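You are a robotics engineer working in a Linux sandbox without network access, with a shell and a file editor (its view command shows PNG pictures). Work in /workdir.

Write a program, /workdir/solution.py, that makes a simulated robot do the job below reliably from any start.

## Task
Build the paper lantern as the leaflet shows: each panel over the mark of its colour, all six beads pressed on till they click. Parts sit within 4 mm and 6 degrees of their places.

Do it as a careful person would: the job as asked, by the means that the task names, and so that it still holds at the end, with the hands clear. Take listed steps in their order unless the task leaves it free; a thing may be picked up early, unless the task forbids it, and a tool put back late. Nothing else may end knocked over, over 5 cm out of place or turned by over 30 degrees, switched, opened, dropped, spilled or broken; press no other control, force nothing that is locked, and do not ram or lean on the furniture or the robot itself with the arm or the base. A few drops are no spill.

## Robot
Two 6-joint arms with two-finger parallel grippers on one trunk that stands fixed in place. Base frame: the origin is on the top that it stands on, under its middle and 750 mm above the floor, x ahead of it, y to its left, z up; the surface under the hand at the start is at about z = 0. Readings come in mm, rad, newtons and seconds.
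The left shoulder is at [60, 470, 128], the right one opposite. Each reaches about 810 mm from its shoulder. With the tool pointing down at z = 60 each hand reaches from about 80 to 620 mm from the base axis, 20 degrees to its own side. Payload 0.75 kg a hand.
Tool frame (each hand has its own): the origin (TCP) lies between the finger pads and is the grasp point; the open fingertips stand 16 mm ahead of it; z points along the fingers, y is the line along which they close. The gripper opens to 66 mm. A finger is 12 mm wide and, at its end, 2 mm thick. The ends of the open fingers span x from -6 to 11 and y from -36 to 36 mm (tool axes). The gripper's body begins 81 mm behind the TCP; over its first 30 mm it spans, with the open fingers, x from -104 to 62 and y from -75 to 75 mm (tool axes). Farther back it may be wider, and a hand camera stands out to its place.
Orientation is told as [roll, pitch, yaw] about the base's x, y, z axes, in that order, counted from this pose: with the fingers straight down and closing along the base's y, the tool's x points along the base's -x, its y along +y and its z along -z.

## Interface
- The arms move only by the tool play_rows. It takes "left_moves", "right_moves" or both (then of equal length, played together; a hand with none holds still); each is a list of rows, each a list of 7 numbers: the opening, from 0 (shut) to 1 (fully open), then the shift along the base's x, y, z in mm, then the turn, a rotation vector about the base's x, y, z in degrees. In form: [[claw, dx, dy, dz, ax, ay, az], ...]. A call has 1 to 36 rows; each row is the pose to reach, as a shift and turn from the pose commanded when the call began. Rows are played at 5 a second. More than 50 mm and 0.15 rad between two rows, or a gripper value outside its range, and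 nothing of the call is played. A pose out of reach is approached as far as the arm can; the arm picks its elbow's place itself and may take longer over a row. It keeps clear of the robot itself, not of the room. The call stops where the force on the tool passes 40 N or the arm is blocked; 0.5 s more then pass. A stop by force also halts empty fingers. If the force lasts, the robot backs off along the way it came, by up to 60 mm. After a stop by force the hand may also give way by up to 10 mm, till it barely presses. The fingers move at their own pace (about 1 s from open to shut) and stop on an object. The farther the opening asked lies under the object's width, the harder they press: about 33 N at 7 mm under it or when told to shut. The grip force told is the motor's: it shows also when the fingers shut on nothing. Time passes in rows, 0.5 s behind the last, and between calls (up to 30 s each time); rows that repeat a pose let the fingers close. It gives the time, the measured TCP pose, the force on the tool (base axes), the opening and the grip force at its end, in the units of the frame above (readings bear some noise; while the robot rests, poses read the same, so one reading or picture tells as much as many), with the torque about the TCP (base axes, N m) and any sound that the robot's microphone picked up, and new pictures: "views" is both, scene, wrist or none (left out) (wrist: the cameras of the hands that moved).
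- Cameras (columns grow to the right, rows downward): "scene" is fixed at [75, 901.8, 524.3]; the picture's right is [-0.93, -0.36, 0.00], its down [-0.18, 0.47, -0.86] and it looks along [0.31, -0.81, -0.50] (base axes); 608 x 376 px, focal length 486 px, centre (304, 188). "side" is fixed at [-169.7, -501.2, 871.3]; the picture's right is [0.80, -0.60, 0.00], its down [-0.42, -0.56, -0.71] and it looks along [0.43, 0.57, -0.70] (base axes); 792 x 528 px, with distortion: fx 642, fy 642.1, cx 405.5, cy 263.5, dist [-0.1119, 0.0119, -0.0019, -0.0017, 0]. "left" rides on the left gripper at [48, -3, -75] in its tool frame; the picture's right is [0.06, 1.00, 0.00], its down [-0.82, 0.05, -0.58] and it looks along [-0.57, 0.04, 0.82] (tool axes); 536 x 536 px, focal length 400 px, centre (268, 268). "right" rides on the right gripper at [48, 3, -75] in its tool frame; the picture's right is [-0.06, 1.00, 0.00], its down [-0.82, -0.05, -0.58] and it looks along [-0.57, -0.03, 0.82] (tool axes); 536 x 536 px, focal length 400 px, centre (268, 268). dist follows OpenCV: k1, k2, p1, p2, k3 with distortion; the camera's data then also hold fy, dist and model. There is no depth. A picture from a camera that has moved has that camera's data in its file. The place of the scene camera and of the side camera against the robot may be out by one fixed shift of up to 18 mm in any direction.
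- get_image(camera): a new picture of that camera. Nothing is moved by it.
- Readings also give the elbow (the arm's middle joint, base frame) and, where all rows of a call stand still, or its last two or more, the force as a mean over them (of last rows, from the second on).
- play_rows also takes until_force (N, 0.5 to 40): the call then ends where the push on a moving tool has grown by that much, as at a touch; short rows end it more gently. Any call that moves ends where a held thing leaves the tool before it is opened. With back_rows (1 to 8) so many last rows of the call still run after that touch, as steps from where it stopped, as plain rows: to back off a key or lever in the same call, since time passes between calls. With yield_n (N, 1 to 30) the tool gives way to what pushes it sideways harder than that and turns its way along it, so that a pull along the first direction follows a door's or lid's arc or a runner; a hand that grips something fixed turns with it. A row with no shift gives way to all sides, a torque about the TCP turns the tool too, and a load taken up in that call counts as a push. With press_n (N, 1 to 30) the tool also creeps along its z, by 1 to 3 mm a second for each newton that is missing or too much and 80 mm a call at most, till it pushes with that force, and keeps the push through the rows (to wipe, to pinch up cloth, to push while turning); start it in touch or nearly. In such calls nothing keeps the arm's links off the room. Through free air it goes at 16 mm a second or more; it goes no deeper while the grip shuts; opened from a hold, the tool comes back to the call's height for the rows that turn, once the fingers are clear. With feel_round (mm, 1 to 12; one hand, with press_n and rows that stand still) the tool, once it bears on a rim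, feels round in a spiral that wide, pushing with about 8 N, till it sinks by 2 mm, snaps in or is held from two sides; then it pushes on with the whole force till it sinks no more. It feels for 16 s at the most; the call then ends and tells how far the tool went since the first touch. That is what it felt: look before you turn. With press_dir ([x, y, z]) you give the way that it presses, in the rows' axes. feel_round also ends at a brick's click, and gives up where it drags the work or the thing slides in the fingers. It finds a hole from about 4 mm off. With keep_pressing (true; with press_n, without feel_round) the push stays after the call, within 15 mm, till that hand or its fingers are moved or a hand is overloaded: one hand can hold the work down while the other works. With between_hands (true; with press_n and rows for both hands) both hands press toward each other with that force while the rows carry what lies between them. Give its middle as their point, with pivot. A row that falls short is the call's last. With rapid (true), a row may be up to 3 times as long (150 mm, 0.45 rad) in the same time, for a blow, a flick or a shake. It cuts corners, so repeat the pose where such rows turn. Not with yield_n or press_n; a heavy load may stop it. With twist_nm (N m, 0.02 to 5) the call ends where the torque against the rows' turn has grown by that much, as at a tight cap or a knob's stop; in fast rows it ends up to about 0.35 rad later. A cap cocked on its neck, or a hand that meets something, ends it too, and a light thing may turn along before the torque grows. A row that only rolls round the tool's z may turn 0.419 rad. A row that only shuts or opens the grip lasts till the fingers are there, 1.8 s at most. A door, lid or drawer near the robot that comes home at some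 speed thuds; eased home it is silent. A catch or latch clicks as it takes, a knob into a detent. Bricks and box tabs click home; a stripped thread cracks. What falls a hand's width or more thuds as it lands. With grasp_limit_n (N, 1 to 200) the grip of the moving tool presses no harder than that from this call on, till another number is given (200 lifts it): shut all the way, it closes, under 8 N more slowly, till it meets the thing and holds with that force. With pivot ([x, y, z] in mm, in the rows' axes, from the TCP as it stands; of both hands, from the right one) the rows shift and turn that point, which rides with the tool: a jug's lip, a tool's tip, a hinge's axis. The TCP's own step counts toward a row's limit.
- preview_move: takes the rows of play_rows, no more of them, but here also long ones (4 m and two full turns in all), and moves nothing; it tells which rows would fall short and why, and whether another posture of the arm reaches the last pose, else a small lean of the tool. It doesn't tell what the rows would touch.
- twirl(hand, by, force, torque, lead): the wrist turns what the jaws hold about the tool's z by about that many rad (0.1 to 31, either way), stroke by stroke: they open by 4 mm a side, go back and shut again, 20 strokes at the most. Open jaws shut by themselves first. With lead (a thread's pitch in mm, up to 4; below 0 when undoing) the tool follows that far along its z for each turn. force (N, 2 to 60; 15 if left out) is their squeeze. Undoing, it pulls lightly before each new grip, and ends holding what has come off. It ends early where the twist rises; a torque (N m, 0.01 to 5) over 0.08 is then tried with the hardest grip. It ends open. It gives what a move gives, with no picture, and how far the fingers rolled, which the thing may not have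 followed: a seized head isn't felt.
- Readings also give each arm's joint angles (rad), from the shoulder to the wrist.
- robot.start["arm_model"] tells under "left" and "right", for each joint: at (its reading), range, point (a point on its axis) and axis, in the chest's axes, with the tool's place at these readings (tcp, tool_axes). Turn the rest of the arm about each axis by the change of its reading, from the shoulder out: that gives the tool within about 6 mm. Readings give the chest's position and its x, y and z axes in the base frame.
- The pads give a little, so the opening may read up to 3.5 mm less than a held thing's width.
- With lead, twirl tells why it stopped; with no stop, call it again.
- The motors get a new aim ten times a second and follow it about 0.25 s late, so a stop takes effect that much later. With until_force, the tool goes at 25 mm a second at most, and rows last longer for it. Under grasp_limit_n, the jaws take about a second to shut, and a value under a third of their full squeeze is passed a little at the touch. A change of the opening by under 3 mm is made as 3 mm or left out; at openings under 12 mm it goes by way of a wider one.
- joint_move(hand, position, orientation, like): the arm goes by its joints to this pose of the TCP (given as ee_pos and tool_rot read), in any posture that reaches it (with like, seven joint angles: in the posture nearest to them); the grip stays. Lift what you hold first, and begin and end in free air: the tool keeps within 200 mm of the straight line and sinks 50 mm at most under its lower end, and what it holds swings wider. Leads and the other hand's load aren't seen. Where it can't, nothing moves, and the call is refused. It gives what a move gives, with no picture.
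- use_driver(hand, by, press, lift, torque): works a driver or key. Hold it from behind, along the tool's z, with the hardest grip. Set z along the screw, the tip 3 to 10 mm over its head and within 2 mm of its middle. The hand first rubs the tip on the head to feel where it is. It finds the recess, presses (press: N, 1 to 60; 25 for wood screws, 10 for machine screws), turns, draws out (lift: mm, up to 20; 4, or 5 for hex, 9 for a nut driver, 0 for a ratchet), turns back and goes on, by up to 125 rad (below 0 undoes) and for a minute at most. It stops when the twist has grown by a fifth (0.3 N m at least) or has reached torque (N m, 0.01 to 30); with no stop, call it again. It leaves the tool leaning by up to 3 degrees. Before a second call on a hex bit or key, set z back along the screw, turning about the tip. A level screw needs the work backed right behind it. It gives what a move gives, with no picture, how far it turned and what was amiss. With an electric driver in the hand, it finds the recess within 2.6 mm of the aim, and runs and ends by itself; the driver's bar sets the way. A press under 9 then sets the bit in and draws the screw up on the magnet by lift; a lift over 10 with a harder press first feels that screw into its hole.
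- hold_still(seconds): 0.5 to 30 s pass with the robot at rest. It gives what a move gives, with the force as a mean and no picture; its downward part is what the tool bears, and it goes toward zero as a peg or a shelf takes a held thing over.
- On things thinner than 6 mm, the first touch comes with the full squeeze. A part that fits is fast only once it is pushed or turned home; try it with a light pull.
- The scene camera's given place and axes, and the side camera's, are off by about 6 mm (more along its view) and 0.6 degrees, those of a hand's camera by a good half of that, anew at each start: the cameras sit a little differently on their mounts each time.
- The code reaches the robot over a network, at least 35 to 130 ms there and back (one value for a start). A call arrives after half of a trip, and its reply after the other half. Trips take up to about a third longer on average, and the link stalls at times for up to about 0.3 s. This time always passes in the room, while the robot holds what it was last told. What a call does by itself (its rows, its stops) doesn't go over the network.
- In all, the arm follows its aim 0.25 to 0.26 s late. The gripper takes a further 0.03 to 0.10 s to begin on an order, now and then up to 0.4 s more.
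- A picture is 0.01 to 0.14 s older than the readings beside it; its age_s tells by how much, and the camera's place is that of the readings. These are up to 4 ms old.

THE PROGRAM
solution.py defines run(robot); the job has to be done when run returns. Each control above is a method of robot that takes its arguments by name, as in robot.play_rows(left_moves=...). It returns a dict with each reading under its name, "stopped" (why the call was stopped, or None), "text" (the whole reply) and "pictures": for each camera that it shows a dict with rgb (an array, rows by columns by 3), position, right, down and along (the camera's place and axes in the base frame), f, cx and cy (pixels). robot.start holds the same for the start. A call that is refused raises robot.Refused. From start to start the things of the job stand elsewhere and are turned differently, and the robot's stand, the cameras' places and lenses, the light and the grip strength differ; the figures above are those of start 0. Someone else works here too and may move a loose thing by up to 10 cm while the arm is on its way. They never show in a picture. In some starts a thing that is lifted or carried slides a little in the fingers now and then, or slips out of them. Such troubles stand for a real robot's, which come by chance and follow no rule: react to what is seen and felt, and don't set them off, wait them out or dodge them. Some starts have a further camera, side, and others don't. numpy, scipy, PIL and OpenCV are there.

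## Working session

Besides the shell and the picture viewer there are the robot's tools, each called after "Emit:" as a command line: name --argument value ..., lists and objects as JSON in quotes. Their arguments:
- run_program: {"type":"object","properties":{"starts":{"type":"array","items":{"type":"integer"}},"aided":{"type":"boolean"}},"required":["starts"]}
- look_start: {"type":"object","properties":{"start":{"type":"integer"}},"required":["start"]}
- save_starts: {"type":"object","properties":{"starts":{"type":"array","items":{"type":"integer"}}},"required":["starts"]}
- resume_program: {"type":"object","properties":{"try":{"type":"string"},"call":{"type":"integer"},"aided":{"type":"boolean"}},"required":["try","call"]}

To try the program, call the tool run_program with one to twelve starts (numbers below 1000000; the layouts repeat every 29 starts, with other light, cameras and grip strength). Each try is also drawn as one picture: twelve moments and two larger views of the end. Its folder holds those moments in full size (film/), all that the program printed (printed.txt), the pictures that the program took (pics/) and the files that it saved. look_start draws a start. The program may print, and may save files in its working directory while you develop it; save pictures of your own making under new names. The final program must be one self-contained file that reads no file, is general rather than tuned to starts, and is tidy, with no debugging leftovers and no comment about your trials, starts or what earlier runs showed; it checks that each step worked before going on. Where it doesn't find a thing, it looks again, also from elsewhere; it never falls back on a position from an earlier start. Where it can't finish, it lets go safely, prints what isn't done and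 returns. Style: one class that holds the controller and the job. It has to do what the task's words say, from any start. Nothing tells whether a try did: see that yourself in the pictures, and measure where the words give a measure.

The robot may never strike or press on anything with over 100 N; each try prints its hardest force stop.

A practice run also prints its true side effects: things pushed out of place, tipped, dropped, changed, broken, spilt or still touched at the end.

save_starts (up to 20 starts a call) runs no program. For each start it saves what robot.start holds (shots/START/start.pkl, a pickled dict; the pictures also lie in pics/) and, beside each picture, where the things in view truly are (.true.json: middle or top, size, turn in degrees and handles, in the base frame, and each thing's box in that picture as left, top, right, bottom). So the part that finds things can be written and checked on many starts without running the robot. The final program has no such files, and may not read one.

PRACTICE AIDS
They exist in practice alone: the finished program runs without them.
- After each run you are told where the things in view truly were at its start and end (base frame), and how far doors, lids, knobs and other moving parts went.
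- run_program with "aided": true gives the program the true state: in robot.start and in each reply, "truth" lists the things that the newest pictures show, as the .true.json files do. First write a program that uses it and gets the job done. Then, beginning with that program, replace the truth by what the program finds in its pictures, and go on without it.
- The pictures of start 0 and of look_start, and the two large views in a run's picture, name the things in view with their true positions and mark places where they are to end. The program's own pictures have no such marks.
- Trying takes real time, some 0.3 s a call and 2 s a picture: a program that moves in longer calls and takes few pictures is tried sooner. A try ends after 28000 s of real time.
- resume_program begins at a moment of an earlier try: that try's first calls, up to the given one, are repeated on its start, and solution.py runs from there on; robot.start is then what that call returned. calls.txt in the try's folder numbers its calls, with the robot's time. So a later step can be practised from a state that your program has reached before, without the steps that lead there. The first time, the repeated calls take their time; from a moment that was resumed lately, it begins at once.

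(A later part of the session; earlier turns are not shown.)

```bash
cd /workdir && sed -n 1,300p src/c_control.py
```

```text
class LanternBuilder:
    """The controller and the job. A RuntimeError says that the step under way has failed."""

    def __init__(self, robot):
        self.robot, self.reply = robot, robot.start
        chest = np.array(robot.start["chest position"], float)
        self.arms = []
        for name in ("left", "right"):
            model = robot.start["arm_model"][name]
            zero = np.array(model["at"])[JOINTS]
            self.arms.append(Record(
                name=name, zero=zero, q=zero, limits=np.array(model["range"])[JOINTS],
                axes=unit(np.array(model["axis"])[JOINTS]), points=np.array(model["point"])[JOINTS] + chest,
                home=pose(Rotation.from_matrix(np.transpose(model["tool_axes"])).as_matrix(),
                          model["tcp"] + chest),
                # What calibration finds: joint offsets and the stand's and the camera's true places.
                offsets=np.zeros(6), stand=np.eye(4), mount=np.eye(4), lens=None,
                # The command differs from the posture by a sag and by a lead within the dead band.
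                command=zero, sag=np.zeros(6), lead=np.zeros(6),
                claw=1.0, opening=OPENING, held=None, hold=None, pinch=None))
        self.left, self.right = self.arms
        self.clicks = 0
        self.read(robot.start)
        self.parts = [self.new_part("foot", pose(None, self.shoulder(arm) * (1, 1, 0))) for arm in self.arms]
        self.add_part("pole", pose(None, 200 * UP))
        self.base, self.roof, self.board, self.colours = None, None, None, None
        self.marks, self.sightings, self.calibrated = [], [], False
        self.failures, self.doubted, self.decoys, self.fell = 0, False, [], np.zeros(3)
        self.random = np.random.default_rng(0)
        self.floors = dict.fromkeys(AREAS, 175.0)

    @staticmethod
    def new_part(kind, frame, colour=None):
        """A part; origin is where it was taken from and, once it is built in, seat is its pose on the base."""
        return Record(kind=kind, shape=SHAPES[kind], pinch=KINDS.get(kind), colour=colour,
                      frame=frame, origin=frame, seat=None, mark=None)

    def add_part(self, kind, frame, colour=None):
        self.parts.append(self.new_part(kind, frame, colour))
        return self.parts[-1]

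    def other(self, arm):
        return self.right if arm is self.left else self.left

    def loose(self, kind):
        return [part for part in self.parts if part.kind == kind and part.seat is None]

    def seated(self, kind):
        return [part for part in self.parts if part.kind == kind and part.seat is not None]

    def forget(self, parts):
        self.parts = [part for part in self.parts if not any(part is other for other in parts)]

    # ------------------------------------------------------------ kinematics

    @staticmethod
    def chain(arm, q):
        """The tool's pose as the motors tell it, its Jacobian and the joints' places."""
        rot, shift = np.eye(3), np.zeros(3)
        axes, points = np.zeros((6, 3)), np.zeros((6, 3))
        for k, (axis, point, angle) in enumerate(zip(arm.axes, arm.points, q - arm.zero)):
            axes[k], points[k] = rot @ axis, rot @ point + shift
            rot = rot @ rotation(axis * angle)
            shift = points[k] - rot @ point
        frame = pose(rot, shift) @ arm.home
        return frame, np.vstack([axes.T, np.cross(axes, frame[:3, 3] - points).T]), points

    def solve(self, arm, target, q):
        """The joint angles near q that read as this pose, or None."""
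        for _ in range(25):
            frame, jacobian, _ = self.chain(arm, q)
            error = gap(frame, target) * (200, 200, 200, 1, 1, 1)
            if np.abs(error).max() < 0.01:
                return q
            jacobian[:3] *= 200
            step = np.linalg.solve(jacobian.T @ jacobian + 4 * np.eye(6), jacobian.T @ error)
            q = q + step * min(1.0, 0.5 / np.abs(step).max())
        return None

    def tool(self, arm, q=None):
        """Where the tool truly is."""
        return arm.stand @ self.chain(arm, (arm.q if q is None else q) + arm.offsets)[0]

    def camera(self, arm, q=None):
        return self.tool(arm, q) @ arm.lens @ arm.mount

    @staticmethod
    def shoulder(arm):
        return arm.points[1]

    def bearing(self, arm, pos):
        away = pos[:2] - self.shoulder(arm)[:2]
        return np.arctan2(away[1], away[0])

    def posture(self, arm, target, near=None, spare=1.0):
        """Joint angles that truly put the tool at the target, with some spare to all limits."""
        wrist = target[:3, 3] - 200 * target[:3, 2]
        if np.linalg.norm(wrist - self.shoulder(arm)) > 602 - 10 * spare:
            return None
        if near is None:
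            near = np.array([self.bearing(arm, wrist) * arm.axes[0, 2], 0.0, 1.6, 0.0, 1.5, 0.0])
            near[5] = rotvec(inverse(self.chain(arm, near)[0]) @ target)[2]
            near[5] *= np.sign(arm.axes[5] @ arm.home[:3, 2])
        q = self.solve(arm, inverse(arm.stand) @ target, near + arm.offsets)
        if q is None:
            return None
        q = q - arm.offsets
        q[5] = wrap(q[5])
        room = np.minimum(q - arm.limits[:, 0], arm.limits[:, 1] - q).min()
        return q if min(room, q[4] - 0.25, q[2] - 0.25) > 0.02 + 0.08 * spare else None

    def line(self, arm, target, start=None, step=12.0):
        """Postures along the straight way to the target, or None if it leaves the arm's reach."""
        q = arm.q if start is None else start
        first = self.tool(arm, q)
        way = gap(first, target)
        count = int(max(np.linalg.norm(way[3:]), np.linalg.norm(way[:3]) * 250) / step) + 1
        path = []
        for k in range(1, count + 1):
            before, q = q, self.posture(arm, nudged(first, way * k / count), q, spare=0.0)
            if q is None or np.abs(q - before).max() > 1.0:
                return None
            path.append(q)
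        return path

    def swing(self, arm, start, end, step=34.0):
        """Postures along the straight way in joint space."""
        frames = [self.chain(arm, q)[0] for q in np.linspace(start, end, 6)]
        speeds = np.array([gap(a, b) for a, b in zip(frames, frames[1:])]) * 5
        length = max(np.linalg.norm(speeds[:, 3:], axis=1).max(),
                     np.linalg.norm(speeds[:, :3], axis=1).max() * 320)
        return list(np.linspace(start, end, int(length / step) + 2)[1:])

    # ------------------------------------------------------------ keeping clear

    def balls(self, arm, q, opening=None, loaded=True):
        """Balls that fill the hand, what it holds and the forearm."""
        frame, _, joints = self.chain(arm, q + arm.offsets)
        balls = hand_balls(round(arm.opening if opening is None else opening))
        if loaded and arm.held:
            balls = np.vstack([balls, placed_balls(SKINS[arm.held.kind], arm.hold)])
        forearm = np.c_[np.linspace(joints[4], joints[2], 8), np.full(8, 30.0)]
        return placed_balls(np.vstack([placed_balls(balls, frame), forearm]), arm.stand)

    def room(self, arm, balls, ignore=()):
        """Each ball's distance from the table, the room, the parts and the other arm."""
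        points, (x, y, z) = balls[:, :3], balls[:, :3].T
        free = np.minimum(z, np.maximum(530 - x, 0.7 * (z - 140 - np.maximum(x - 530, 0))))
        free = np.minimum(free, np.maximum(y + 300, z - 120))
        low, high = points.min(0) - 220, points.max(0) + 220
        for part in self.parts:
            near = (low < part.frame[:3, 3]).all() and (part.frame[:3, 3] < high).all()
            if near and not any(part is other for other in (*ignore, self.left.held, self.right.held)):
                free = np.minimum(free, distance(part.shape, part.frame, points))
        other = self.other(arm)
        theirs = self.balls(other, other.q, loaded=not any(other.held is part for part in ignore))
        theirs = theirs[((low + 120 < theirs[:, :3]) & (theirs[:, :3] < high - 120)).all(1)]
        if len(theirs):
            free = np.minimum(free, (cdist(points, theirs[:, :3]) - theirs[:, 3]).min(1))
        return free - balls[:, 3]

    def headroom(self, balls):
        """Each ball's distance from the space in which unknown things may stand."""
        _, y, z, radius = balls.T
        free = np.min([np.maximum(np.maximum(low - y, y - high), z - self.floors[area])
                       for area, (low, high) in AREAS.items()], 0)
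        if self.base:
            free = np.maximum(free, 120 - np.linalg.norm(balls[:, :2] - self.base.frame[:2, 3], axis=1))
        return free - radius

    def clearances(self, arm, q):
        balls = self.balls(arm, q)
        return np.array([self.room(arm, balls).min(), self.headroom(balls).min()])

    def allowed(self, arm, path, opening, margin=3):
        """Whether the robot lets the arm take these postures; it is asked about those near its foot."""
        shoulder = self.shoulder(arm)
        balls = np.vstack([placed_balls(hand_balls(round(opening)), self.tool(arm, q)) for q in path])
        if (np.linalg.norm(balls[:, :2] - shoulder[:2], axis=1) - balls[:, 3] > 135)[balls[:, 2] < 260].all():
            return True
        run_up = self.swing(arm, arm.q, path[0], 120.0)[-12:-1]
        frames = [self.chain(arm, q + arm.sag)[0] for q in run_up + path[::-1][::len(path) // 25 + 1][::-1]]
        frames = [shifted(frame, -margin * level(self.bearing(arm, frame[:3, 3]))) for frame in frames]
        reply = self.listen(self.robot.preview_move(**self.rows(arm, frames, opening / OPENING)))
        short = re.search(r"fall short: row (\d+, )*(\d+)", reply["text"])
        return int(short[2]) <= len(run_up) if short else "fall short" not in reply["text"]

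    def vias(self, arm, frames, count):
        """Postures above two poses, and so many more at random around them."""
        steps = [(UP * lift - pull * level(self.bearing(arm, frame[:3, 3])), frame)
                 for frame in frames for lift, pull in itertools.product((40, 100, 170, 240), (0, 80, -60))]
        for k in range(count):
            frame, turn = frames[k % 2], gap(frames[k % 2], frames[1 - k % 2]) * (1, 1, 1, 0, 0, 0)
            shift = self.random.uniform((-120, -120, 10), (120, 120, 280)) * self.random.uniform(0.2, 1)
            steps.append((shift, nudged(frame, turn * max(self.random.uniform(-1, 1), 0))))
        return [q for q in (self.posture(arm, shifted(frame, shift), spare=0.3) for shift, frame in steps)
                if q is not None]

    def route(self, arm, target, least=0.0, effort=4):
        """A clear way to the target, or None. The room that is asked for grows away from its ends."""
        end, opening = self.posture(arm, target), max(arm.claw * OPENING, 20)
        if end is None or self.clearances(arm, end).min() < least or not self.allowed(arm, [end], opening):
            return None
        ends = [(self.tool(arm, q), self.clearances(arm, q) - 2) for q in (arm.q, end)]

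        def is_clear(q):
            tool = self.tool(arm, q)
            need = np.min([room + np.array([slope, 0.4]) * apart(tool, frame) for frame, room in ends], 0)
            return (self.clearances(arm, q) >= np.minimum(need, margin)).all()

        for count, margin, slope in ((None, 20, 0.25), (0, 20, 0.25), (60, 16, 0.15), (200, 10, 0.05))[:effort]:
            vias = [] if count is None else self.vias(arm, [frame for frame, _ in ends], count)
            path = self.shortest(arm, np.array([arm.q, end] + list(filter(is_clear, vias))), is_clear, opening)
            if path:
                return path
        return None

    def shortest(self, arm, nodes, is_clear, opening):
        """The shortest clear way from the first of these postures to the second by way of the others, or None."""
        costs, free, refusals = cdist(nodes * REACH, nodes * REACH) + 40, set(), 0
        for _ in range(300):
            before = dijkstra(costs, indices=1, return_predecessors=True)[1]
            if before[0] < 0 or refusals > 5:
                break
            edges = [(0, before[0])]
            while edges[-1][1] != 1:
                edges.append((edges[-1][1], before[edges[-1][1]]))
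            for edge in (edge for edge in edges if edge not in free):
                path = self.swing(arm, *nodes[list(edge)], 16.0)
                clear = all(map(is_clear, path[2:-1:4] + path[:-1:4] + path[1:-1:2]))
                if not (clear and self.allowed(arm, path, opening)):
                    costs[edge] = costs[edge[::-1]] = 0
                    refusals += clear
                    break
                free.add(edge)
            else:
                return [q for a, b in edges for q in self.swing(arm, nodes[a], nodes[b]) + [nodes[b]]][:-1]
        return None

    # ------------------------------------------------------------ motion

    def listen(self, reply):
        """Counts the beads that are fast: one snaps as it goes home and pops as it comes loose."""
        heard = "".join(line for line in reply["text"].splitlines() if line.startswith("heard"))
        self.clicks += heard.count("snap") - heard.count("pop")
        return reply

    def read(self, reply):
        self.reply = reply
        self.listen(reply)
        for arm in self.arms:
            rot = Rotation.from_euler("xyz", reply[arm.name + "_tool_rot"]).as_matrix()
            frame = pose(rot @ np.diag([-1.0, 1.0, -1.0]), reply[arm.name + "_ee_pos"])
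            angles = np.array(reply[arm.name + "_joint angles"])[JOINTS]
            q = self.solve(arm, frame, angles)
            arm.q, arm.opening = angles if q is None else q, reply[arm.name + "_opening"]
            if arm.held:
                arm.held.frame = self.tool(arm) @ arm.hold

    def rows(self, arm, frames, claw):
        steps = [gap(self.chain(arm, arm.command)[0], frame) for frame in frames]
        return {arm.name + "_moves": [[claw, *step[3:].tolist(), *np.degrees(step[:3]).tolist()] for step in steps]}

    def send(self, arm, commands):
        """Plays joint commands as rows; False if the robot stopped them or fell short of them."""
        while commands:
            frames = [self.chain(arm, q)[0] for q in commands[:36]]
            self.read(self.robot.play_rows(**self.rows(arm, frames, arm.claw)))
            short = re.search(r"row (\d+):.*short by ([\d.]+) mm", self.reply["text"])
            played = int(short[1]) if short else len(frames)
            arm.command, commands = commands[played - 1], commands[played:]
            if self.reply["stopped"]:
                arm.command, arm.lead = arm.q + arm.sag, np.zeros(6)
            self.check_grip(arm)
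            if self.reply["stopped"] or (short and float(short[2]) > 1):
                return False
        return True

    def check_grip(self, arm):
        """Notes it if the hand has lost what it held."""
        if arm.held and (arm.opening < 0.4 * arm.pinch.width or "left the tool" in str(self.reply["stopped"])):
            part, arm.held = arm.held, None
            self.fell = part.frame[:3, 3]
            part.frame = yawed(yaw_of(part.frame), (*self.fell[:2], BOARD_TOP))
            if part is not self.roof and part is not self.other(arm).held:
                self.forget([part])
            raise RuntimeError(f"the {part.kind} has slipped out of the fingers")

    def follow(self, arm, path, touching=False):
        """Takes the arm through these postures, leading each joint by its dead band."""
        before, commands = arm.q, []
        for q in path:
            arm.lead = np.clip(arm.lead + 6 * (q - before), -BAND, BAND)
            commands.append(q + arm.sag + arm.lead)
            before = q
        commands = self.swing(arm, arm.command, commands[0], 42.0) + commands[1:] + commands[-1:]
        done = self.send(arm, commands)
        if not touching:
```

```bash
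cd /workdir && sed -n 300,540p src/c_control.py
```

```text
        if not touching:
            self.take_up_slack(arm)
        return done

    @staticmethod
    def take_up_slack(arm):
        """Learns the sag in free air. More than a joint can sag means that the command was not as reckoned."""
        arm.lead = np.clip(arm.command - arm.q - arm.sag, -BAND, BAND)
        arm.sag = np.clip(arm.command - arm.q - arm.lead, -SAG, SAG)
        arm.command = arm.q + arm.sag + arm.lead

    def travel(self, arm, path):
        if path is None:
            raise RuntimeError("no clear way")
        self.follow(arm, path)
        if self.reply["stopped"] or apart(self.tool(arm), self.tool(arm, path[-1])) > 25:
            raise RuntimeError(f"stopped on the way ({self.reply['stopped']})")

    def go(self, arm, target):
        self.travel(arm, self.route(arm, target))

    def slide(self, arm, target, step=12.0, touching=False):
        """Moves straight to the target."""
        path = self.line(arm, target, step=step)
        if path is None:
            raise RuntimeError("out of reach")
        return self.follow(arm, path, touching)

    def settle(self, arm, target, way, point=(0, 0, 0), within=0.6, tries=7):
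        """Comes to the target along the way, again and again till the tool's point is on that line."""
        goal = self.posture(arm, target, arm.q, spare=0.0)
        back = self.posture(arm, shifted(target, -12 * way), arm.q, spare=0.0)
        if goal is None or back is None:
            raise RuntimeError("out of reach")
        back = back - goal
        back = np.where(back < 0, -1, 1) * np.maximum(np.abs(back), 2.5 * BAND)
        command = goal + arm.sag - np.sign(back) * BAND
        for attempt in range(tries):
            self.send(arm, self.swing(arm, arm.command, command + back)
                      + [command + back * share for share in (1, 0.5, 0, 0)])
            error = apply(self.tool(arm), point) - apply(target, point)
            turn = np.linalg.norm(gap(self.tool(arm), target)[:3])
            miss = max(np.linalg.norm(np.cross(error, way)), abs(error @ way) / 3, 50 * turn)
            if miss < within * (1 + 0.12 * attempt):
                break
            command = command + (0.6 if attempt else 0.9) * np.clip(goal - arm.q, -0.03, 0.03)
        arm.lead = -np.sign(back) * BAND
        arm.sag = arm.command - arm.q - arm.lead
        return miss

    def grip(self, arm, width):
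        """Sets the fingers to this width and gives the opening that they came to."""
        arm.claw = float(np.clip(width / OPENING, 0, 1))
        self.send(arm, [arm.command] * 3)
        return arm.opening

    # ------------------------------------------------------------ looking

    def look(self, arm):
        picture = self.listen(self.robot.get_image(camera=arm.name))["pictures"][arm.name]
        axes = np.c_[picture["right"], picture["down"], picture["along"]]
        frame = pose(Rotation.from_matrix(axes).as_matrix(), picture["position"])
        if arm.lens is None:
            arm.lens = inverse(self.chain(arm, arm.q)[0]) @ frame
        q = self.solve(arm, frame @ inverse(arm.lens), arm.q)
        if q is not None:
            arm.q = q
        view = {"arm": arm, "q": arm.q, "cam": self.camera(arm), "f": picture["f"],
                "middle": np.array([picture["cx"], picture["cy"]]) - 0.5,
                "soft": cv2.GaussianBlur(np.asarray(picture["rgb"], np.float32), (0, 0), 0.7)}
        view["free"] = np.zeros(view["soft"].shape[:2], np.uint8)
        view["free"][3:-3, 3:-3] = 1
        for side in (1, -1):
            finger = apply(self.tool(arm), (FINGER + (0, arm.opening / 2, 0)) * (1, side, 1))
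            cv2.fillConvexPoly(view["free"], cv2.convexHull(project(view, finger).astype(np.int32)), 0)
        return view

    @staticmethod
    def viewpoint(arm, target, distance, heading, slant, roll=0.0, rise=0.12):
        """The tool's pose from which the camera sees the target slant rad off the vertical."""
        ray = unit(arm.lens[:3, 2] - rise * arm.lens[:3, 1])
        frame = tool_pose((0, 0, 0), heading, slant - np.arccos(ray[2]))
        frame[:3, :3] = rotation(frame[:3, :3] @ ray * roll) @ frame[:3, :3]
        return shifted(frame, target - apply(frame, arm.lens[:3, 3] + ray * distance))

    def look_at(self, arm, target, distance, turn, slant, roll=0.0, rise=0.12):
        """A view of the target from about there (degrees; turn counts from the arm's bearing), or None."""
        target = np.asarray(target, float)
        heading = self.bearing(arm, target)
        for further, share, flatter in itertools.product((1, 1.25, 1.6, 0.8), (1, 0.5, 0), (0, 15, -15, 30, 45, -40)):
            path = self.route(arm, self.viewpoint(arm, target, distance * further,
                                                  heading + np.radians(turn * share),
                                                  np.radians(slant + flatter), np.radians(roll), rise), 16.0, 3)
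            if path is not None:
                self.travel(arm, path + path[-1:])
                return self.look(arm)
        return None

    def hidden(self, view, points, but=None):
        """Which points the known parts hide in this view."""
        eye, hidden = view["cam"][:3, 3], np.zeros(len(points), bool)
        rays = unit(points - eye)
        for part in self.parts:
            centre, reach = BOUNDS[part.kind]
            near = np.linalg.norm(np.cross(apply(part.frame, centre) - eye, rays), axis=1) < reach
            if part is not but and near.any():
                hidden[near] |= covered(part.kind, part.frame, eye, points[near])
        return hidden

    def see(self, arm, target, *looks):
        """Those of the views that can be had."""
        return [view for view in (self.look_at(arm, target, *look) for look in looks) if view]

    def fit(self, part, views, frame=None, reaches=(7, 4, 2), slack=(0.02, 0.02, 0.02, 9, 9, 3), model=None,
            about=None):
        """Fits a part's pose to views, leaving out what other parts hide."""
        return fit_pose(views, self.model_of(part) if model is None else model,
                        part.frame if frame is None else frame, reaches, slack,
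                        functools.partial(self.hidden, but=part), about)

    def locate(self, part, views, slack, about=None):
        """The best of the fits begun at the part's pose and beside it.

        That is level, or shifted in the x-z plane of about and turned about its y."""
        steps = [pose(None, way * 4) for way in np.eye(3)[:2] if about is None]
        if about is not None:
            steps = [about @ step @ inverse(about) for step in (pose(None, (4, 0, 0)), pose(None, (0, 0, 4)),
                                                                pose(rotation((0, 0.045, 0))), pose(rotation((0, 0.09, 0))))]
        fits = [self.fit(part, views, step @ part.frame, (14, 8, 4, 2), slack, about=about)
                for step in (np.eye(4), *steps, *map(inverse, steps))]
        return max(fits, key=lambda fit: fit.good * (1 - apart(fit.frame, part.frame) / 100))

    @staticmethod
    def is_shown(part, views, fit):
        """Whether a fit has found the part: by its edges and, for a bead or the candle, by its colour."""
        if part.kind not in ("bead", "candle"):
            return fit.share > 0.3
        kind = KINDS[part.kind]
        disc = apply(fit.frame, kind.middle * UP) + [kind.width / 4 * level(turn) for turn in ALL_ROUND]
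        colour = np.mean([sample(likeness(view, part.kind), project(view, disc)[None]) for view in views])
        return fit.share + min(colour, 0.45) > 0.68

    def model_of(self, part):
        if part.kind == "panel":
            return functools.partial(panel_model, part.colour)
        if part.kind == "base":
            return functools.partial(frame_model, self.colours, [post.seat for post in self.seated("post")])
        return MODELS[part.kind]

    # ------------------------------------------------------------ calibration

    def calibrate(self):
        """Fits joint offsets, stands, camera mounts and the landmarks' poses to all sightings."""
        spread = np.r_[np.radians([0.4, 0.5, 0.5, 3, 3, 0.3]), np.radians([0.3, 0.3, 0.1]), 1, 1, 2,
                       np.radians([0.4, 0.4, 0.4]), 4, 4, 4]
        prior = 1 / np.concatenate([spread, spread] + [mark.slack for mark in self.marks]) ** 2
        for _ in range(4):
            state = [np.r_[arm.offsets, gap(np.eye(4), arm.stand), gap(np.eye(4), arm.mount)]
                     for arm in self.arms]
            normal, pull = np.diag(prior), -prior * np.r_[state[0], state[1], np.zeros(len(prior) - 36)]
            for arm, q, mark, seen, covariance in self.sightings:
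                camera = self.camera(arm, q)
                measured = camera @ seen
                spin = np.kron(np.eye(2), camera[:3, :3])
                tool, jacobian, _ = self.chain(arm, q + arm.offsets)
                rows = np.zeros((6, len(prior)))
                first, place = 0 if arm is self.left else 18, measured[:3, 3]
                rows[:, first:first + 18] = np.hstack([lever(place, tool[:3, 3]) @ jacobian,
                                                       lever(place, np.zeros(3)),
                                                       lever(place, camera[:3, 3]) @ spin])
                rows[:, 36 + 6 * mark:42 + 6 * mark] = -np.eye(6)
                error = gap(measured, self.marks[mark].frame)
                weight = np.linalg.inv(spin @ covariance @ spin.T + np.diag([1e-6] * 3 + [0.12] * 3))
                weight /= 1 + error @ weight @ error / 40
                normal += rows.T @ weight @ rows
                pull += rows.T @ weight @ error
            step = np.linalg.solve(normal, pull)
            for arm, change in zip(self.arms, step[:36].reshape(2, 18)):
                arm.offsets = arm.offsets + change[:6]
                arm.stand = nudged(arm.stand, change[6:12])
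                arm.mount = nudged(arm.mount, change[12:])
            for mark, change in zip(self.marks, step[36:].reshape(-1, 6)):
                mark.frame = nudged(mark.frame, change)

    def add_sighting(self, view, part, fit):
        """Calibrates with one more view of a part; a part that has moved is a new landmark."""
        known = sum(sighting[0] is view["arm"] for sighting in self.sightings)
        moved = np.linalg.norm(gap(part.frame, fit.frame) * (80, 80, 80, 1, 1, 1))
        if part.mark is None or moved > (45 if known < 2 else 15 if known < 5 else 8):
            part.mark = len(self.marks)
            if part is self.base:
                self.marks.append(Record(frame=yawed(yaw_of(fit.frame), fit.frame[:3, 3] * (1, 1, 0)),
                                         slack=(1e-5, 1e-5, 1, 99, 99, 1e-3)))
            else:
                self.marks.append(Record(frame=fit.frame, slack=(0.05, 0.05, 1, 99, 99, 20)))
        spin = np.kron(np.eye(2), view["cam"][:3, :3])
        covariance = spin.T @ np.linalg.inv(fit.information + 1e-6 * np.eye(6)) @ spin
        self.sightings.append((view["arm"], view["q"], part.mark, inverse(view["cam"]) @ fit.frame, covariance))
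        self.calibrate()
        part.frame = self.marks[part.mark].frame
        self.move_lantern(self.base.frame)

    def move_lantern(self, frame):
        self.base.frame = frame
        for part in self.parts:
            if part.seat is not None:
                part.frame = frame @ part.seat

    def sight_base(self, view):
        """Whether this view shows the base; if so, it is added to the sightings."""
        guesses = [(self.base.frame, self.colours)] if self.base else []
        for frame, colours in itertools.chain(guesses, find_base(view)):
            frame = self.fit(self.base, [view], frame, (10, 6, 4), LOOSE, base_marks(colours)).frame
            fit = self.fit(self.base, [view], frame, (3, 2), LOOSE, base_model(colours))
            if fit.share > 0.36 and fit.good > 100:
                if not self.base:
                    self.base, self.colours = self.add_part("base", fit.frame), colours
                fit.frame = min((fit.frame @ yawed(k * np.pi / 3) for k in range(6) if colours[k] == self.colours[0]),
                                key=lambda turn: abs(gap(turn, self.base.frame)[2]))
                self.add_sighting(view, self.base, fit)
                return True
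        return False

    def sight_roof(self, view, middle):
        """Whether this view shows the roof; if so, it is added to the sightings, or the lantern is set under it."""
        for search in (False, True) if self.roof else (True,):
            for frame in find_roof(view, middle, (120, 160)) if search else [self.roof.frame]:
                frame = self.fit(self.roof, [view], frame, (10, 6, 4), LOOSE, roof_model()[96:]).frame
                fit = self.fit(self.roof, [view], frame, (3, 2), LOOSE, roof_model())
                if fit.share > 0.36 and fit.good > 100:
                    self.roof = self.roof or self.add_part("roof", fit.frame)
                    fit.frame = min((fit.frame @ yawed(k * np.pi / 3) for k in range(6)),
                                    key=lambda turn: abs(gap(turn, self.roof.frame)[2]))
                    if self.roof.seat is None:
                        self.add_sighting(view, self.roof, fit)
                    else:
                        frame = fit.frame @ inverse(self.roof.seat)
                        self.move_lantern(yawed(yaw_of(frame), (*fit.frame[:2, 3], 0)))
                    return True
        return False
```

```bash
cd /workdir && cat src/d_find.py
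```

```text
    # ------------------------------------------------------------ finding the parts

    def park(self, arm):
        side = np.sign(self.shoulder(arm)[1])
        self.go(arm, tool_pose((300, 400 * side, 360 if arm.held else 300), 0.0))
        if not arm.held and arm.claw < 1:
            self.grip(arm, OPENING)

    def beside_base(self, x, y):
        """Where a search begins: at x, and y to the left of the base; elsewhere after failures."""
        return (x, self.base.frame[1, 3] + y, 0) + 70 * (self.failures > 1) * level(2.4 * self.failures)

    def start_up(self):
        """Raises the hands and learns where their cameras ride."""
        for arm in self.arms:
            self.send(arm, [arm.command] * 2)
            self.look(arm)
        self.park(self.right)
        self.park(self.left)

    def survey_base(self):
        """Finds the base, and calibrates both arms on it."""
        for middle in ((260, 160, 20), (300, 60, 20), (300, 280, 20), (380, 160, 20)):
            if any(self.sight_base(view) for view in self.see(self.left, middle, (400, 0, 15))):
                break
        else:
            raise RuntimeError("base not found")
        self.floors["middle"] = 30.0
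        looks = ((self.left, ((260, 0, 5), (250, 60, 25, 40), (250, 70, 20, -30), (300, 0, 45), (250, -60, 25, 30),
                              (260, -70, 15, -50), (210, 0, 10))),
                 (self.right, ((300, 0, 45), (330, -25, 45, 40), (330, 25, 45, -40))))
        for arm, arm_looks in looks:
            seen = sum(self.sight_base(view) for look in arm_looks
                       for view in self.see(arm, apply(self.base.frame, 20 * UP), look))
            self.park(arm)
            if seen <= len(arm_looks) / 2:
                raise RuntimeError(f"the {arm.name} camera does not see the base")
        self.calibrated = True

    def find_lantern(self):
        """Looks for the lantern again; a hand that holds something looks past its fingertips."""
        top = (self.seated("roof") or [self.base])[0]
        for arm in self.arms:
            self.park(arm)
        for arm in self.arms:
            views = (view for turn, slant in ((0, 15), (40, 35), (-40, 35))
                     for view in self.see(arm, top.frame[:3, 3], (360, turn, slant, 0, 0.45 if arm.held else 0.12)))
            seen = any(self.sight_base(view) if top is self.base else self.sight_roof(view, top.frame[:3, 3])
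                       for view in views)
            self.park(arm)
            if seen:
                break
        self.doubted = False

    def survey_posts(self):
        """Finds the posts that stand in their cups."""
        self.forget(self.loose("post"))
        wanted = 6 - len(self.seated("post"))
        middle = self.beside_base(430, 265) + BOARD_TOP * UP
        self.floors["left"] = 175.0
        views = self.see(self.left, middle + 72 * UP, (340, 0, 35), (330, 45, 35), (330, -45, 35))
        guesses = scan(views, functools.partial(outline, SHAPES["post"], spacing=8), pose(None, middle), (100, 160))
        for score, frame in guesses[:20]:
            fit = fit_pose(views, post_model, frame, (4, 2), (0.02, 0.02, 0.001, 9, 9, 3))
            posts = self.loose("post")
            if len(posts) < wanted and score + fit.share > 1.0 and all(apart(frame, post.frame) > 35 for post in posts):
                self.add_part("post", fit.frame)
                self.forget([cup for cup in self.loose("cup") if apart(cup.frame, fit.frame) < 30])
                self.add_part("cup", pose(None, (*fit.frame[:2, 3], BOARD_TOP)))
        if len(self.loose("post")) == wanted:
            self.floors["left"] = 85.0

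    def survey_board(self):
        """Finds the board and the places near it that look like the candle and the beads."""
        self.forget(self.loose("candle") + self.loose("bead"))
        self.floors["left"] = 85.0
        middle = self.beside_base(320, 270)
        views = [view for x, y, turn in ((-70, -110, 30), (-50, 10, 0), (-70, 150, -30), (50, 100, 0), (50, -90, 0))
                 for view in self.see(self.left, middle + (x, y, 10), (330, turn, 12, 0, 0.2))]
        about = self.board.frame[:3, 3] if self.board else middle + (20, 0, 0)
        guesses = [scan(views, MODELS["board"][::3], yawed(turn, about), (60, 80), 3.0)[0]
                   for turn in (-0.07, -0.035, 0, 0.035, 0.07)]
        fit = self.fit(self.board, views, max(guesses, key=lambda guess: guess[0])[1], (8, 4, 2),
                       (1e-4, 1e-4, 0.1, 20, 20, 0.1), MODELS["board"])
        if fit.share < 0.3:
            raise RuntimeError("board not found")
        self.board = self.board or self.add_part("board", fit.frame)
        self.board.frame = fit.frame
        for kind, wanted, radius, height in (("candle", 1, 19, 35), ("bead", 6, 9, 14)):
            found = spots(views, kind, middle + height * UP, (220, 260), radius, self.hidden)
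            found.sort(key=lambda spot: self.doubt(spot[1]) - spot[0])
            for _, spot in found[:wanted - len(self.seated(kind))]:
                self.add_part(kind, pose(None, spot - KINDS[kind].middle * UP))
        self.floors["left"] = 30.0

    def doubt(self, spot):
        """How much a find here is to be doubted: on a cup or an earlier false find, at the lantern or the leaflet."""
        decoys = np.array(self.decoys + [cup.frame[:3, 3] for cup in self.loose("cup")])
        at_lantern = np.linalg.norm(spot[:2] - self.base.frame[:2, 3]) < 130
        return 0.3 * ((cdist([spot[:2]], decoys[:, :2]) < 18).sum() + at_lantern + (spot[0] > 520))

    def identify(self, part):
        """Looks closely at a candle or a bead for how it stands or lies; False if none is there."""
        is_bead, kind = part.kind == "bead", KINDS[part.kind]
        spot, near = apply(part.frame, kind.middle * UP), 150 if is_bead else 200
        views = self.see(self.left, spot, (near, 0, 12), (near, -60, 42), (near, 60, 42))
        if not views:
            return False
        if np.ptp([view["cam"][:3, 3] for view in views], axis=0).max() < near / 2:
            views += self.see(self.left, spot, (near, 0, -30))
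        spot = meeting(views, part.kind, spot, kind.width / 2)
        axes = tipped_axes((1.5, 10), (2.2, 8), (2.8, 3)) if is_bead else tipped_axes((0.26, 4), (1.57, 12))
        for give in (9, 0.3):
            starts = [pointing(axis, spot - kind.middle * axis) for axis in axes]
            starts += [pointing(axis, spot * (1, 1, 0) + (4 + kind.middle) * UP - kind.middle * axis)
                       for axis in axes if axis[2] > 0.9]
            fits = [self.fit(part, views, start, (12, 8, 5, 3, 2, 2), (0.3, 0.3, 0.3, 9, 9, give), about=pose(None, spot))
                    for start in starts]
            fit = max(fits, key=lambda fit: fit.share + is_bead * 0.2 * hole_evidence(views, fit.frame))
            sunk, spot = -apply(fit.frame, part.shape[0])[:, 2].min(), apply(fit.frame, kind.middle * UP)
            if sunk < 1.5:
                break
            spot = on_level(views[0], project(views[0], spot), spot[2] + sunk)
        if is_bead and tilt_of(fit.frame) < 14:
            fit = self.fit(part, views, pose(None, fit.frame[:3, 3]), (4, 2, 2), (1e-4, 1e-4, 1e-4, 9, 9, 9))
        if not self.is_shown(part, views, fit):
            self.decoys.append(part.frame[:3, 3])
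            return False
        part.frame = pointing(fit.frame[:3, 2], fit.frame[:3, 3])
        return True

    def survey_roof(self):
        """Finds the roof with the right hand's camera."""
        arm, seen = self.right, 0
        known = self.roof and self.failures < 2
        middle = self.roof.frame[:3, 3] if known else self.beside_base(225, -310) + BOARD_TOP * UP
        for look in ((380, 0, 12), (270, 0, 5), (270, 60, 20, 40), (270, -50, 25, -30), (270, -60, 15, 40),
                     (280, 10, 40)):
            if any(self.sight_roof(view, middle) for view in self.see(arm, middle + ROOF_THICK * UP, look)):
                middle, seen = self.roof.frame[:3, 3], seen + 1
        if seen < 3:
            raise RuntimeError("roof not found")

    def survey_panels(self):
        """Finds the panels that stand in their racks; if some are missing, it looks from further places."""
        self.forget(self.loose("panel"))
        self.floors["right"] = 175.0
        self.park(self.right)
        for shift in ((0, 0, 0), (-40, 60, 0), (-40, -60, 0)):
            middle = self.beside_base(428, -290) + shift + BOARD_TOP * UP
            views = self.see(self.right, middle + 140 * UP, (250, 0, 25), (250, -45, 30), (250, 40, 30), (200, 0, 10))
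            for frame, colour in find_panels(views, middle, (100, 140)):
                known = self.loose("panel") + self.seated("panel")
                if sum(panel.colour == colour for panel in known) < 2 and all(apart(frame, panel.frame) > 35
                                                                              for panel in known):
                    panel = self.add_part("panel", frame, colour)
                    panel.frame = self.fit(panel, views, None, (4, 2), (0.03, 0.03, 0.1, 4, 4, 1)).frame
                    self.forget([rack for rack in self.loose("rack") if apart(rack.frame, frame) < 30])
                    self.add_part("rack", frame)
            if len(self.loose("panel") + self.seated("panel")) == 6:
                break
        self.park(self.right)
        self.floors["right"] = 60.0
        for colour in set(self.colours):
            if sum(panel.colour == colour for panel in self.loose("panel") + self.seated("panel")) < 2:
                self.search_panel(colour)

    def search_panel(self, colour):
        """Searches the table for a panel that is not in a rack, first where something last fell."""
        places = itertools.product((170, 400), (-200, 0, 250, 500), [25])
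        for place in sorted(map(np.array, places), key=lambda place: np.linalg.norm(place - self.fell)):
            arm = self.left if place[1] > 0 else self.right
            views = self.see(arm, place, (420, 0, 15), (420, 40, 30))
            found = spots(views, colour, place, (190, 190), 30, self.hidden) if views else []
            done = any(self.identify_panel(arm, colour, spot) for _, spot in found[:2] if spot[0] < 560)
            self.park(arm)
            if done:
                return

    def identify_panel(self, arm, colour, spot):
        """Looks closely for a panel that lies anyhow at the spot; False if none is there."""
        views = self.see(arm, spot, (340, 0, 10), (340, -50, 35), (340, 50, 35))
        if not views:
            return False
        panel = self.new_part("panel", np.eye(4), colour)
        fit = max((self.fit(panel, views, frame, (8, 5, 3, 2), (0.1, 0.1, 0.1, 9, 9, 9))
                   for frame in panel_poses(views, colour, spot, self.hidden, self.random)), key=lambda fit: fit.good)
        if fit.share > 0.3 and fit.good > 90:
            return bool(self.add_part("panel", fit.frame, colour))
        return False
```

```bash
cd /workdir && cat src/e_hand.py
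```

```text
    # ------------------------------------------------------------ choosing grasps

    def fitness(self, arm, frames, part):
        """How good these poses of the open hand are: their room, of which the body wants more than the
        fingertips, less a little for a twisted wrist. Also gives their postures, the last first."""
        room, path, spread = np.inf, [None], part.pinch.spread
        for frame in frames:
            q = self.posture(arm, frame, path[-1]) if frame[2, 2] < -0.2 else None
            if q is None:
                return -np.inf, None
            room = np.minimum(room, self.room(arm, self.balls(arm, q, spread, False), (part,)))
            if room.min() < 1:
                return -np.inf, None
            path.append(q)
        room -= np.r_[np.clip(-hand_balls(round(spread))[:, 2] / 10, 0, 8), np.full(8, 8)]
        return -3 * np.log(np.exp(-room / 3).sum() + 0.02) - abs(q[3]) - abs(q[5]), path[:0:-1]

    def ranked(self, arm, part, options, poses):
        """Yields the fitness and the option for those whose poses the hand can take, the best first."""
        rated = sorted(((*self.fitness(arm, poses(option), part), option) for option in options),
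                       key=lambda item: -item[0])
        for margin, cost in ((8, 0), (3, 8)):
            for score, path, option in rated:
                if path and self.allowed(arm, path, part.pinch.spread, margin):
                    yield score - cost, option

    def best_seat(self, arm, part, hold, seats):
        """The fitness and the pose of the best of these seats for a part that is held so."""
        above = KINDS[part.kind].above
        rises = np.linspace(0, above, int(above / 20) + 1)
        return next(self.ranked(arm, part, seats, lambda seat: [raised(seat @ inverse(hold), rise) for rise in rises]),
                    (-np.inf, None))

    def plan(self, arm, part, holds, seats):
        """The fitness and the pose, in the part's frame, of the best grasp that fits one of the seats.

        holds are pairs of a cost and the grasps that have it."""
        def approach(grasp):
            frames = [backed(part.frame @ grasp, back) for back in (0, 20, 50)]
            return frames + [raised(frames[-1], 50)]

        best_score, best = -np.inf, None
        for cost, grasps in sorted(holds, key=lambda item: item[0]):
            if 8 - cost < best_score:
                break
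            grasps = self.ranked(arm, part, grasps, approach)
            for score, grasp in itertools.islice(grasps, 3):
                if score - cost < best_score:
                    break
                if seats is not None:
                    score = min(score, self.best_seat(arm, part, inverse(grasp), seats)[0])
                if score - cost > best_score:
                    best_score, best = score - cost, grasp
        return best_score, best

    # ------------------------------------------------------------ taking and placing

    def take(self, arm, part, grasp, hover, lift):
        """Looks at the part once more, grips it and lifts it."""
        if grasp is None:
            raise RuntimeError(f"no room to take the {part.kind}")
        arm.claw = part.pinch.spread / OPENING
        self.go(arm, backed(part.frame @ grasp, hover))
        views = [self.look(arm)]
        fit = self.locate(part, views, (0.02, 0.02, 0.01, 6, 6, 0.5))
        if not self.is_shown(part, views, fit):
            raise RuntimeError(f"the {part.kind} is not where it was")
        part.frame = part.origin = fit.frame
        self.close_on(arm, part, part.frame @ grasp)
        self.slide(arm, raised(self.tool(arm), lift), step=10.0)

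    def close_on(self, arm, part, tool):
        """Brings the open fingers around a part and grips it."""
        self.settle(arm, backed(tool, 16), tool[:3, 2], within=1.1)
        self.slide(arm, tool, step=3.0, touching=True)
        arrived = not self.reply["stopped"] and apart(self.tool(arm), tool) < part.pinch.play
        if not arrived or abs(self.grip(arm, 0) + 1.5 - part.pinch.width) > min(3.5, part.pinch.width / 2):
            self.grip(arm, part.pinch.spread)
            self.slide(arm, backed(tool, 45))
            raise RuntimeError(f"the fingers missed the {part.kind}")
        miss = apply(inverse(tool), self.tool(arm)[:3, 3])
        arm.held, arm.pinch, arm.hold = part, part.pinch, shifted(inverse(tool) @ part.frame, -miss * (1, 0, 1))

    def check_hold(self, arm, views):
        """Measures how the part sits in the fingers, between which it may have slid."""
        for _ in range(3):
            fit = self.locate(arm.held, views, (0.03, 0.06, 0.03, 4, 1, 4), backed(self.tool(arm), -12))
            arm.hold, arm.held.frame = inverse(self.tool(arm)) @ fit.frame, fit.frame
            if fit.share > 0.33:
                break

    def register(self, view, least):
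        """How far the lantern lies in this view from where it is thought to be; None if too little of it fits."""
        landmark, slack = (self.seated("roof") or [self.base])[0], (1e-4, 1e-4, 0.01, 3, 3, 0.7)
        pixels = view["f"] / apart(view["cam"], landmark.frame)
        fit = self.fit(landmark, [view], None, (max(4 * pixels, 5), max(2 * pixels, 3), 3, 2), slack)
        if fit.share < 0.35:
            fit = max(fit, self.locate(landmark, [view], slack), key=lambda fit: fit.good)
        if fit.looked > 35 and fit.share < least:
            return None
        return fit.frame @ inverse(landmark.frame) if fit.good > 20 else np.eye(4)

    def aligned(self, views):
        """Those views that show the lantern, with their cameras placed by it."""
        shifts = [self.register(view, 0.18) for view in views]
        return [{**view, "cam": inverse(shift) @ view["cam"]} for view, shift in zip(views, shifts) if shift is not None]

    def aim(self, arm, *looks):
        """Measures where the lantern and the held part are, with these looks of the other hand too."""
        target = raised(arm.held.frame, -70 if arm.held is self.roof else 0)[:3, 3]
        others, own = self.see(self.other(arm), target, *looks), self.look(arm)
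        shift = self.register(own, 0.28)
        if shift is None:
            self.doubted = True
            raise RuntimeError("the lantern is not where it was")
        self.move_lantern(shift @ self.base.frame)
        self.check_hold(arm, [own] + self.aligned(others))

    def lower(self, arm, seat):
        """Lowers what is held to its seat; False if it catches."""
        tool, engage = seat @ inverse(arm.hold), KINDS[arm.held.kind].engage
        self.settle(arm, raised(tool, engage + 4), -UP, arm.hold[:3, 3], within=0.8)
        for height in sorted({max(engage - 8, -1.5), -1.5}, reverse=True):
            moved = self.slide(arm, raised(tool, height), step=5.0, touching=True)
            if not moved or arm.held.frame[2, 3] - seat[2, 3] > max(height, 0) + 4:
                self.slide(arm, raised(tool, engage + 15))
                return False
        return True

    def put(self, arm, seats, *looks):
        """Sets what is held on the best of these seats on the base, and gives that seat.

        Where it catches, it is tried a little to each side."""
        part, kind = arm.held, KINDS[arm.held.kind]
        seat = self.best_seat(arm, part, arm.hold, self.on_base(seats))[1]
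        if seat is None:
            raise RuntimeError(f"no room to place the {part.kind}")
        self.go(arm, raised(seat @ inverse(arm.hold), kind.above))
        if kind.above > kind.engage + 40:
            self.slide(arm, raised(seat @ inverse(arm.hold), kind.engage + 25))
        seat = inverse(self.base.frame) @ seat
        for attempt in range(6):
            self.aim(arm, *looks)
            if self.lower(arm, shifted(self.base.frame @ seat, 1.2 * (attempt > 0) * level(0.8 * np.pi * attempt))):
                return seat
        self.slide(arm, raised(self.base.frame @ seat @ inverse(arm.hold), kind.above))
        raise RuntimeError(f"the {part.kind} does not go on")

    def push(self, arm, force, width=None):
        """Presses straight down with this force, sets the fingers to the width if given, and lets up again."""
        torque = self.chain(arm, arm.q)[1][3:].T @ -UP
        rest = arm.q + arm.sag
        self.send(arm, [rest + torque * force * share / STIFFNESS + np.sign(torque) * BAND * min(1, 3 * share)
                        for share in (0.2, 0.4, 0.6, 0.8, 1, 1, 1)])
        if width:
            self.grip(arm, width)
        self.send(arm, self.swing(arm, arm.command, arm.q + arm.sag, 10.0) + [arm.q + arm.sag])
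        arm.lead = np.zeros(6)

    def release(self, arm, way):
        """Opens the fingers and draws them off what they held."""
        tool, arm.held = self.tool(arm), None
        if arm.opening < arm.pinch.spread - 3:
            self.grip(arm, arm.pinch.spread)
        self.slide(arm, shifted(tool, way), step=12.0)

    def leave(self, arm, seat):
        """Lets go of a part that is on its seat."""
        part = arm.held
        part.seat, part.frame = seat, self.base.frame @ seat
        if part.kind == "bead":
            self.let_bead_go(arm)
        self.release(arm, max(55, KINDS[part.kind].above) * UP)
        self.verify(arm, part)

    def let_bead_go(self, arm):
        """Opens the fingers while they press down, until the bead stays behind when they rise."""
        bead, arm.held = arm.held, None
        for _ in range(4):
            self.push(arm, 12, 24)
            self.grip(arm, 30)
            tool, search = self.tool(arm), ((16, 10, 6, 3, 2), (0.01, 0.01, 0.01, 4, 4, 0.3))
            frame = self.fit(bead, [self.look(arm)], None, *search).frame
            self.slide(arm, raised(tool, 12), step=5.0)
            view = self.look(arm)
            stayed, came = (self.fit(bead, [view], shift @ frame, *search).share
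                            for shift in (np.eye(4), self.tool(arm) @ inverse(tool)))
            if stayed > came:
                return
            self.slide(arm, tool, step=5.0, touching=True)
            self.grip(arm, 0)
        self.push(arm, 20, 40)

    def verify(self, arm, part):
        """Looks whether a part is on its seat, if need be from two more sides; if not, it is forgotten."""
        views = [self.look(arm)]
        for looks in ((), ((220, -45, 35), (220, 45, 35))):
            views += self.aligned(self.see(arm, apply(part.frame, SHAPES[part.kind][-1][:, 2].max() * UP), *looks))
            fit = self.locate(part, views, (0.02, 0.02, 0.02, 3, 3, 2))
            if fit.share > 0.3 and apart(fit.frame, part.frame) < 5:
                return
        self.forget([part])
        raise RuntimeError(f"the {part.kind} is not on its seat")

    # ------------------------------------------------------------ parts that lie awkwardly

    def spare_seats(self, part, lying):
        """Poses for a part at the clearest place on the board; lying, it can be stood up from there."""
        places = apply(self.board.frame, list(itertools.product(range(-125, 126, 25), range(-80, 81, 20), [BOARD_TOP])))
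        room = np.min([distance(other.shape, other.frame, places + 12 * UP) for other in self.parts
                       if other is not part and other is not self.board], 0)
        reach = np.linalg.norm(places[:, :2] - self.shoulder(self.left)[:2], axis=1)
        place, kind = places[np.argmax(np.minimum(room, 70) - np.abs(reach - 320) / 6)], KINDS[part.kind]
        if not lying:
            return [yawed(turn, place) for turn in ALL_ROUND]
        tipped = pose(rotation((0, np.pi / 2, 0)), (-kind.middle, 0, kind.width / 2))
        again = backed(tool_pose(kind.middle * UP, 0, np.radians(50)), 12)
        seats = self.ranked(self.left, part, [yawed(turn, place) @ tipped for turn in ALL_ROUND],
                            lambda seat: [backed(seat @ again, back) for back in (0, 50)])
        return [seat @ yawed(roll) for _, seat in itertools.islice(seats, 6) for roll in ALL_ROUND]

    def set_down(self, arm, seats):
        """Puts what is held down in one of these poses and lets go."""
        part = arm.held
        seat = self.best_seat(arm, part, arm.hold, seats)[1]
        if seat is None:
            raise RuntimeError(f"no room to set the {part.kind} down")
        self.go(arm, raised(seat @ inverse(arm.hold), 35))
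        self.check_hold(arm, [self.look(arm)])
        tool = seat @ inverse(arm.hold)
        self.settle(arm, raised(tool, 10), -UP, within=2.5)
        self.slide(arm, raised(tool, -2), step=4.0, touching=True)
        part.frame = seat
        self.release(arm, -45 * tool[:3, 2])

    def rearrange(self, part):
        """Moves a bead or the candle to a clear place: upright if that can be done at once, else lying."""
        kind = KINDS[part.kind]
        middle, depth = kind.middle * UP, 12.5 if part.kind == "bead" else 6
        across = [(abs(lean) / 20, all_round(backed(tool_pose(middle, 0, np.radians(lean)), depth)))
                  for lean in range(-130, 131, 10)]
        as_upright = inverse(part.frame) @ pose(None, apply(part.frame, middle) - middle)
        anyhow = [(4 * back + cost, [as_upright @ backed(grasp, back) for grasp in grasps])
                  for cost, grasps in across for back in (2, 4) if part.kind == "bead" and cost < 3]
        for lying in (False, True):
            seats = self.spare_seats(part, lying)
            grasp = self.plan(self.left, part, across + anyhow * lying, seats)[1]
            if grasp is not None:
                break
        self.take(self.left, part, grasp, 45, 35)
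        self.set_down(self.left, seats)

    def take_upright(self, part, holds, seats, hover):
        """Takes a bead or the candle for one of the seats, after rearranging it if need be."""
        for _ in range(5):
            if not self.identify(part):
                raise RuntimeError(f"the {part.kind} is not where it was")
            score, grasp = self.plan(self.left, part, holds, seats) if tilt_of(part.frame) < 25 else (-np.inf, None)
            if grasp is not None:
                return self.take(self.left, part, grasp, hover, 35)
            self.rearrange(part)
        raise RuntimeError(f"the {part.kind} does not stand up")
```

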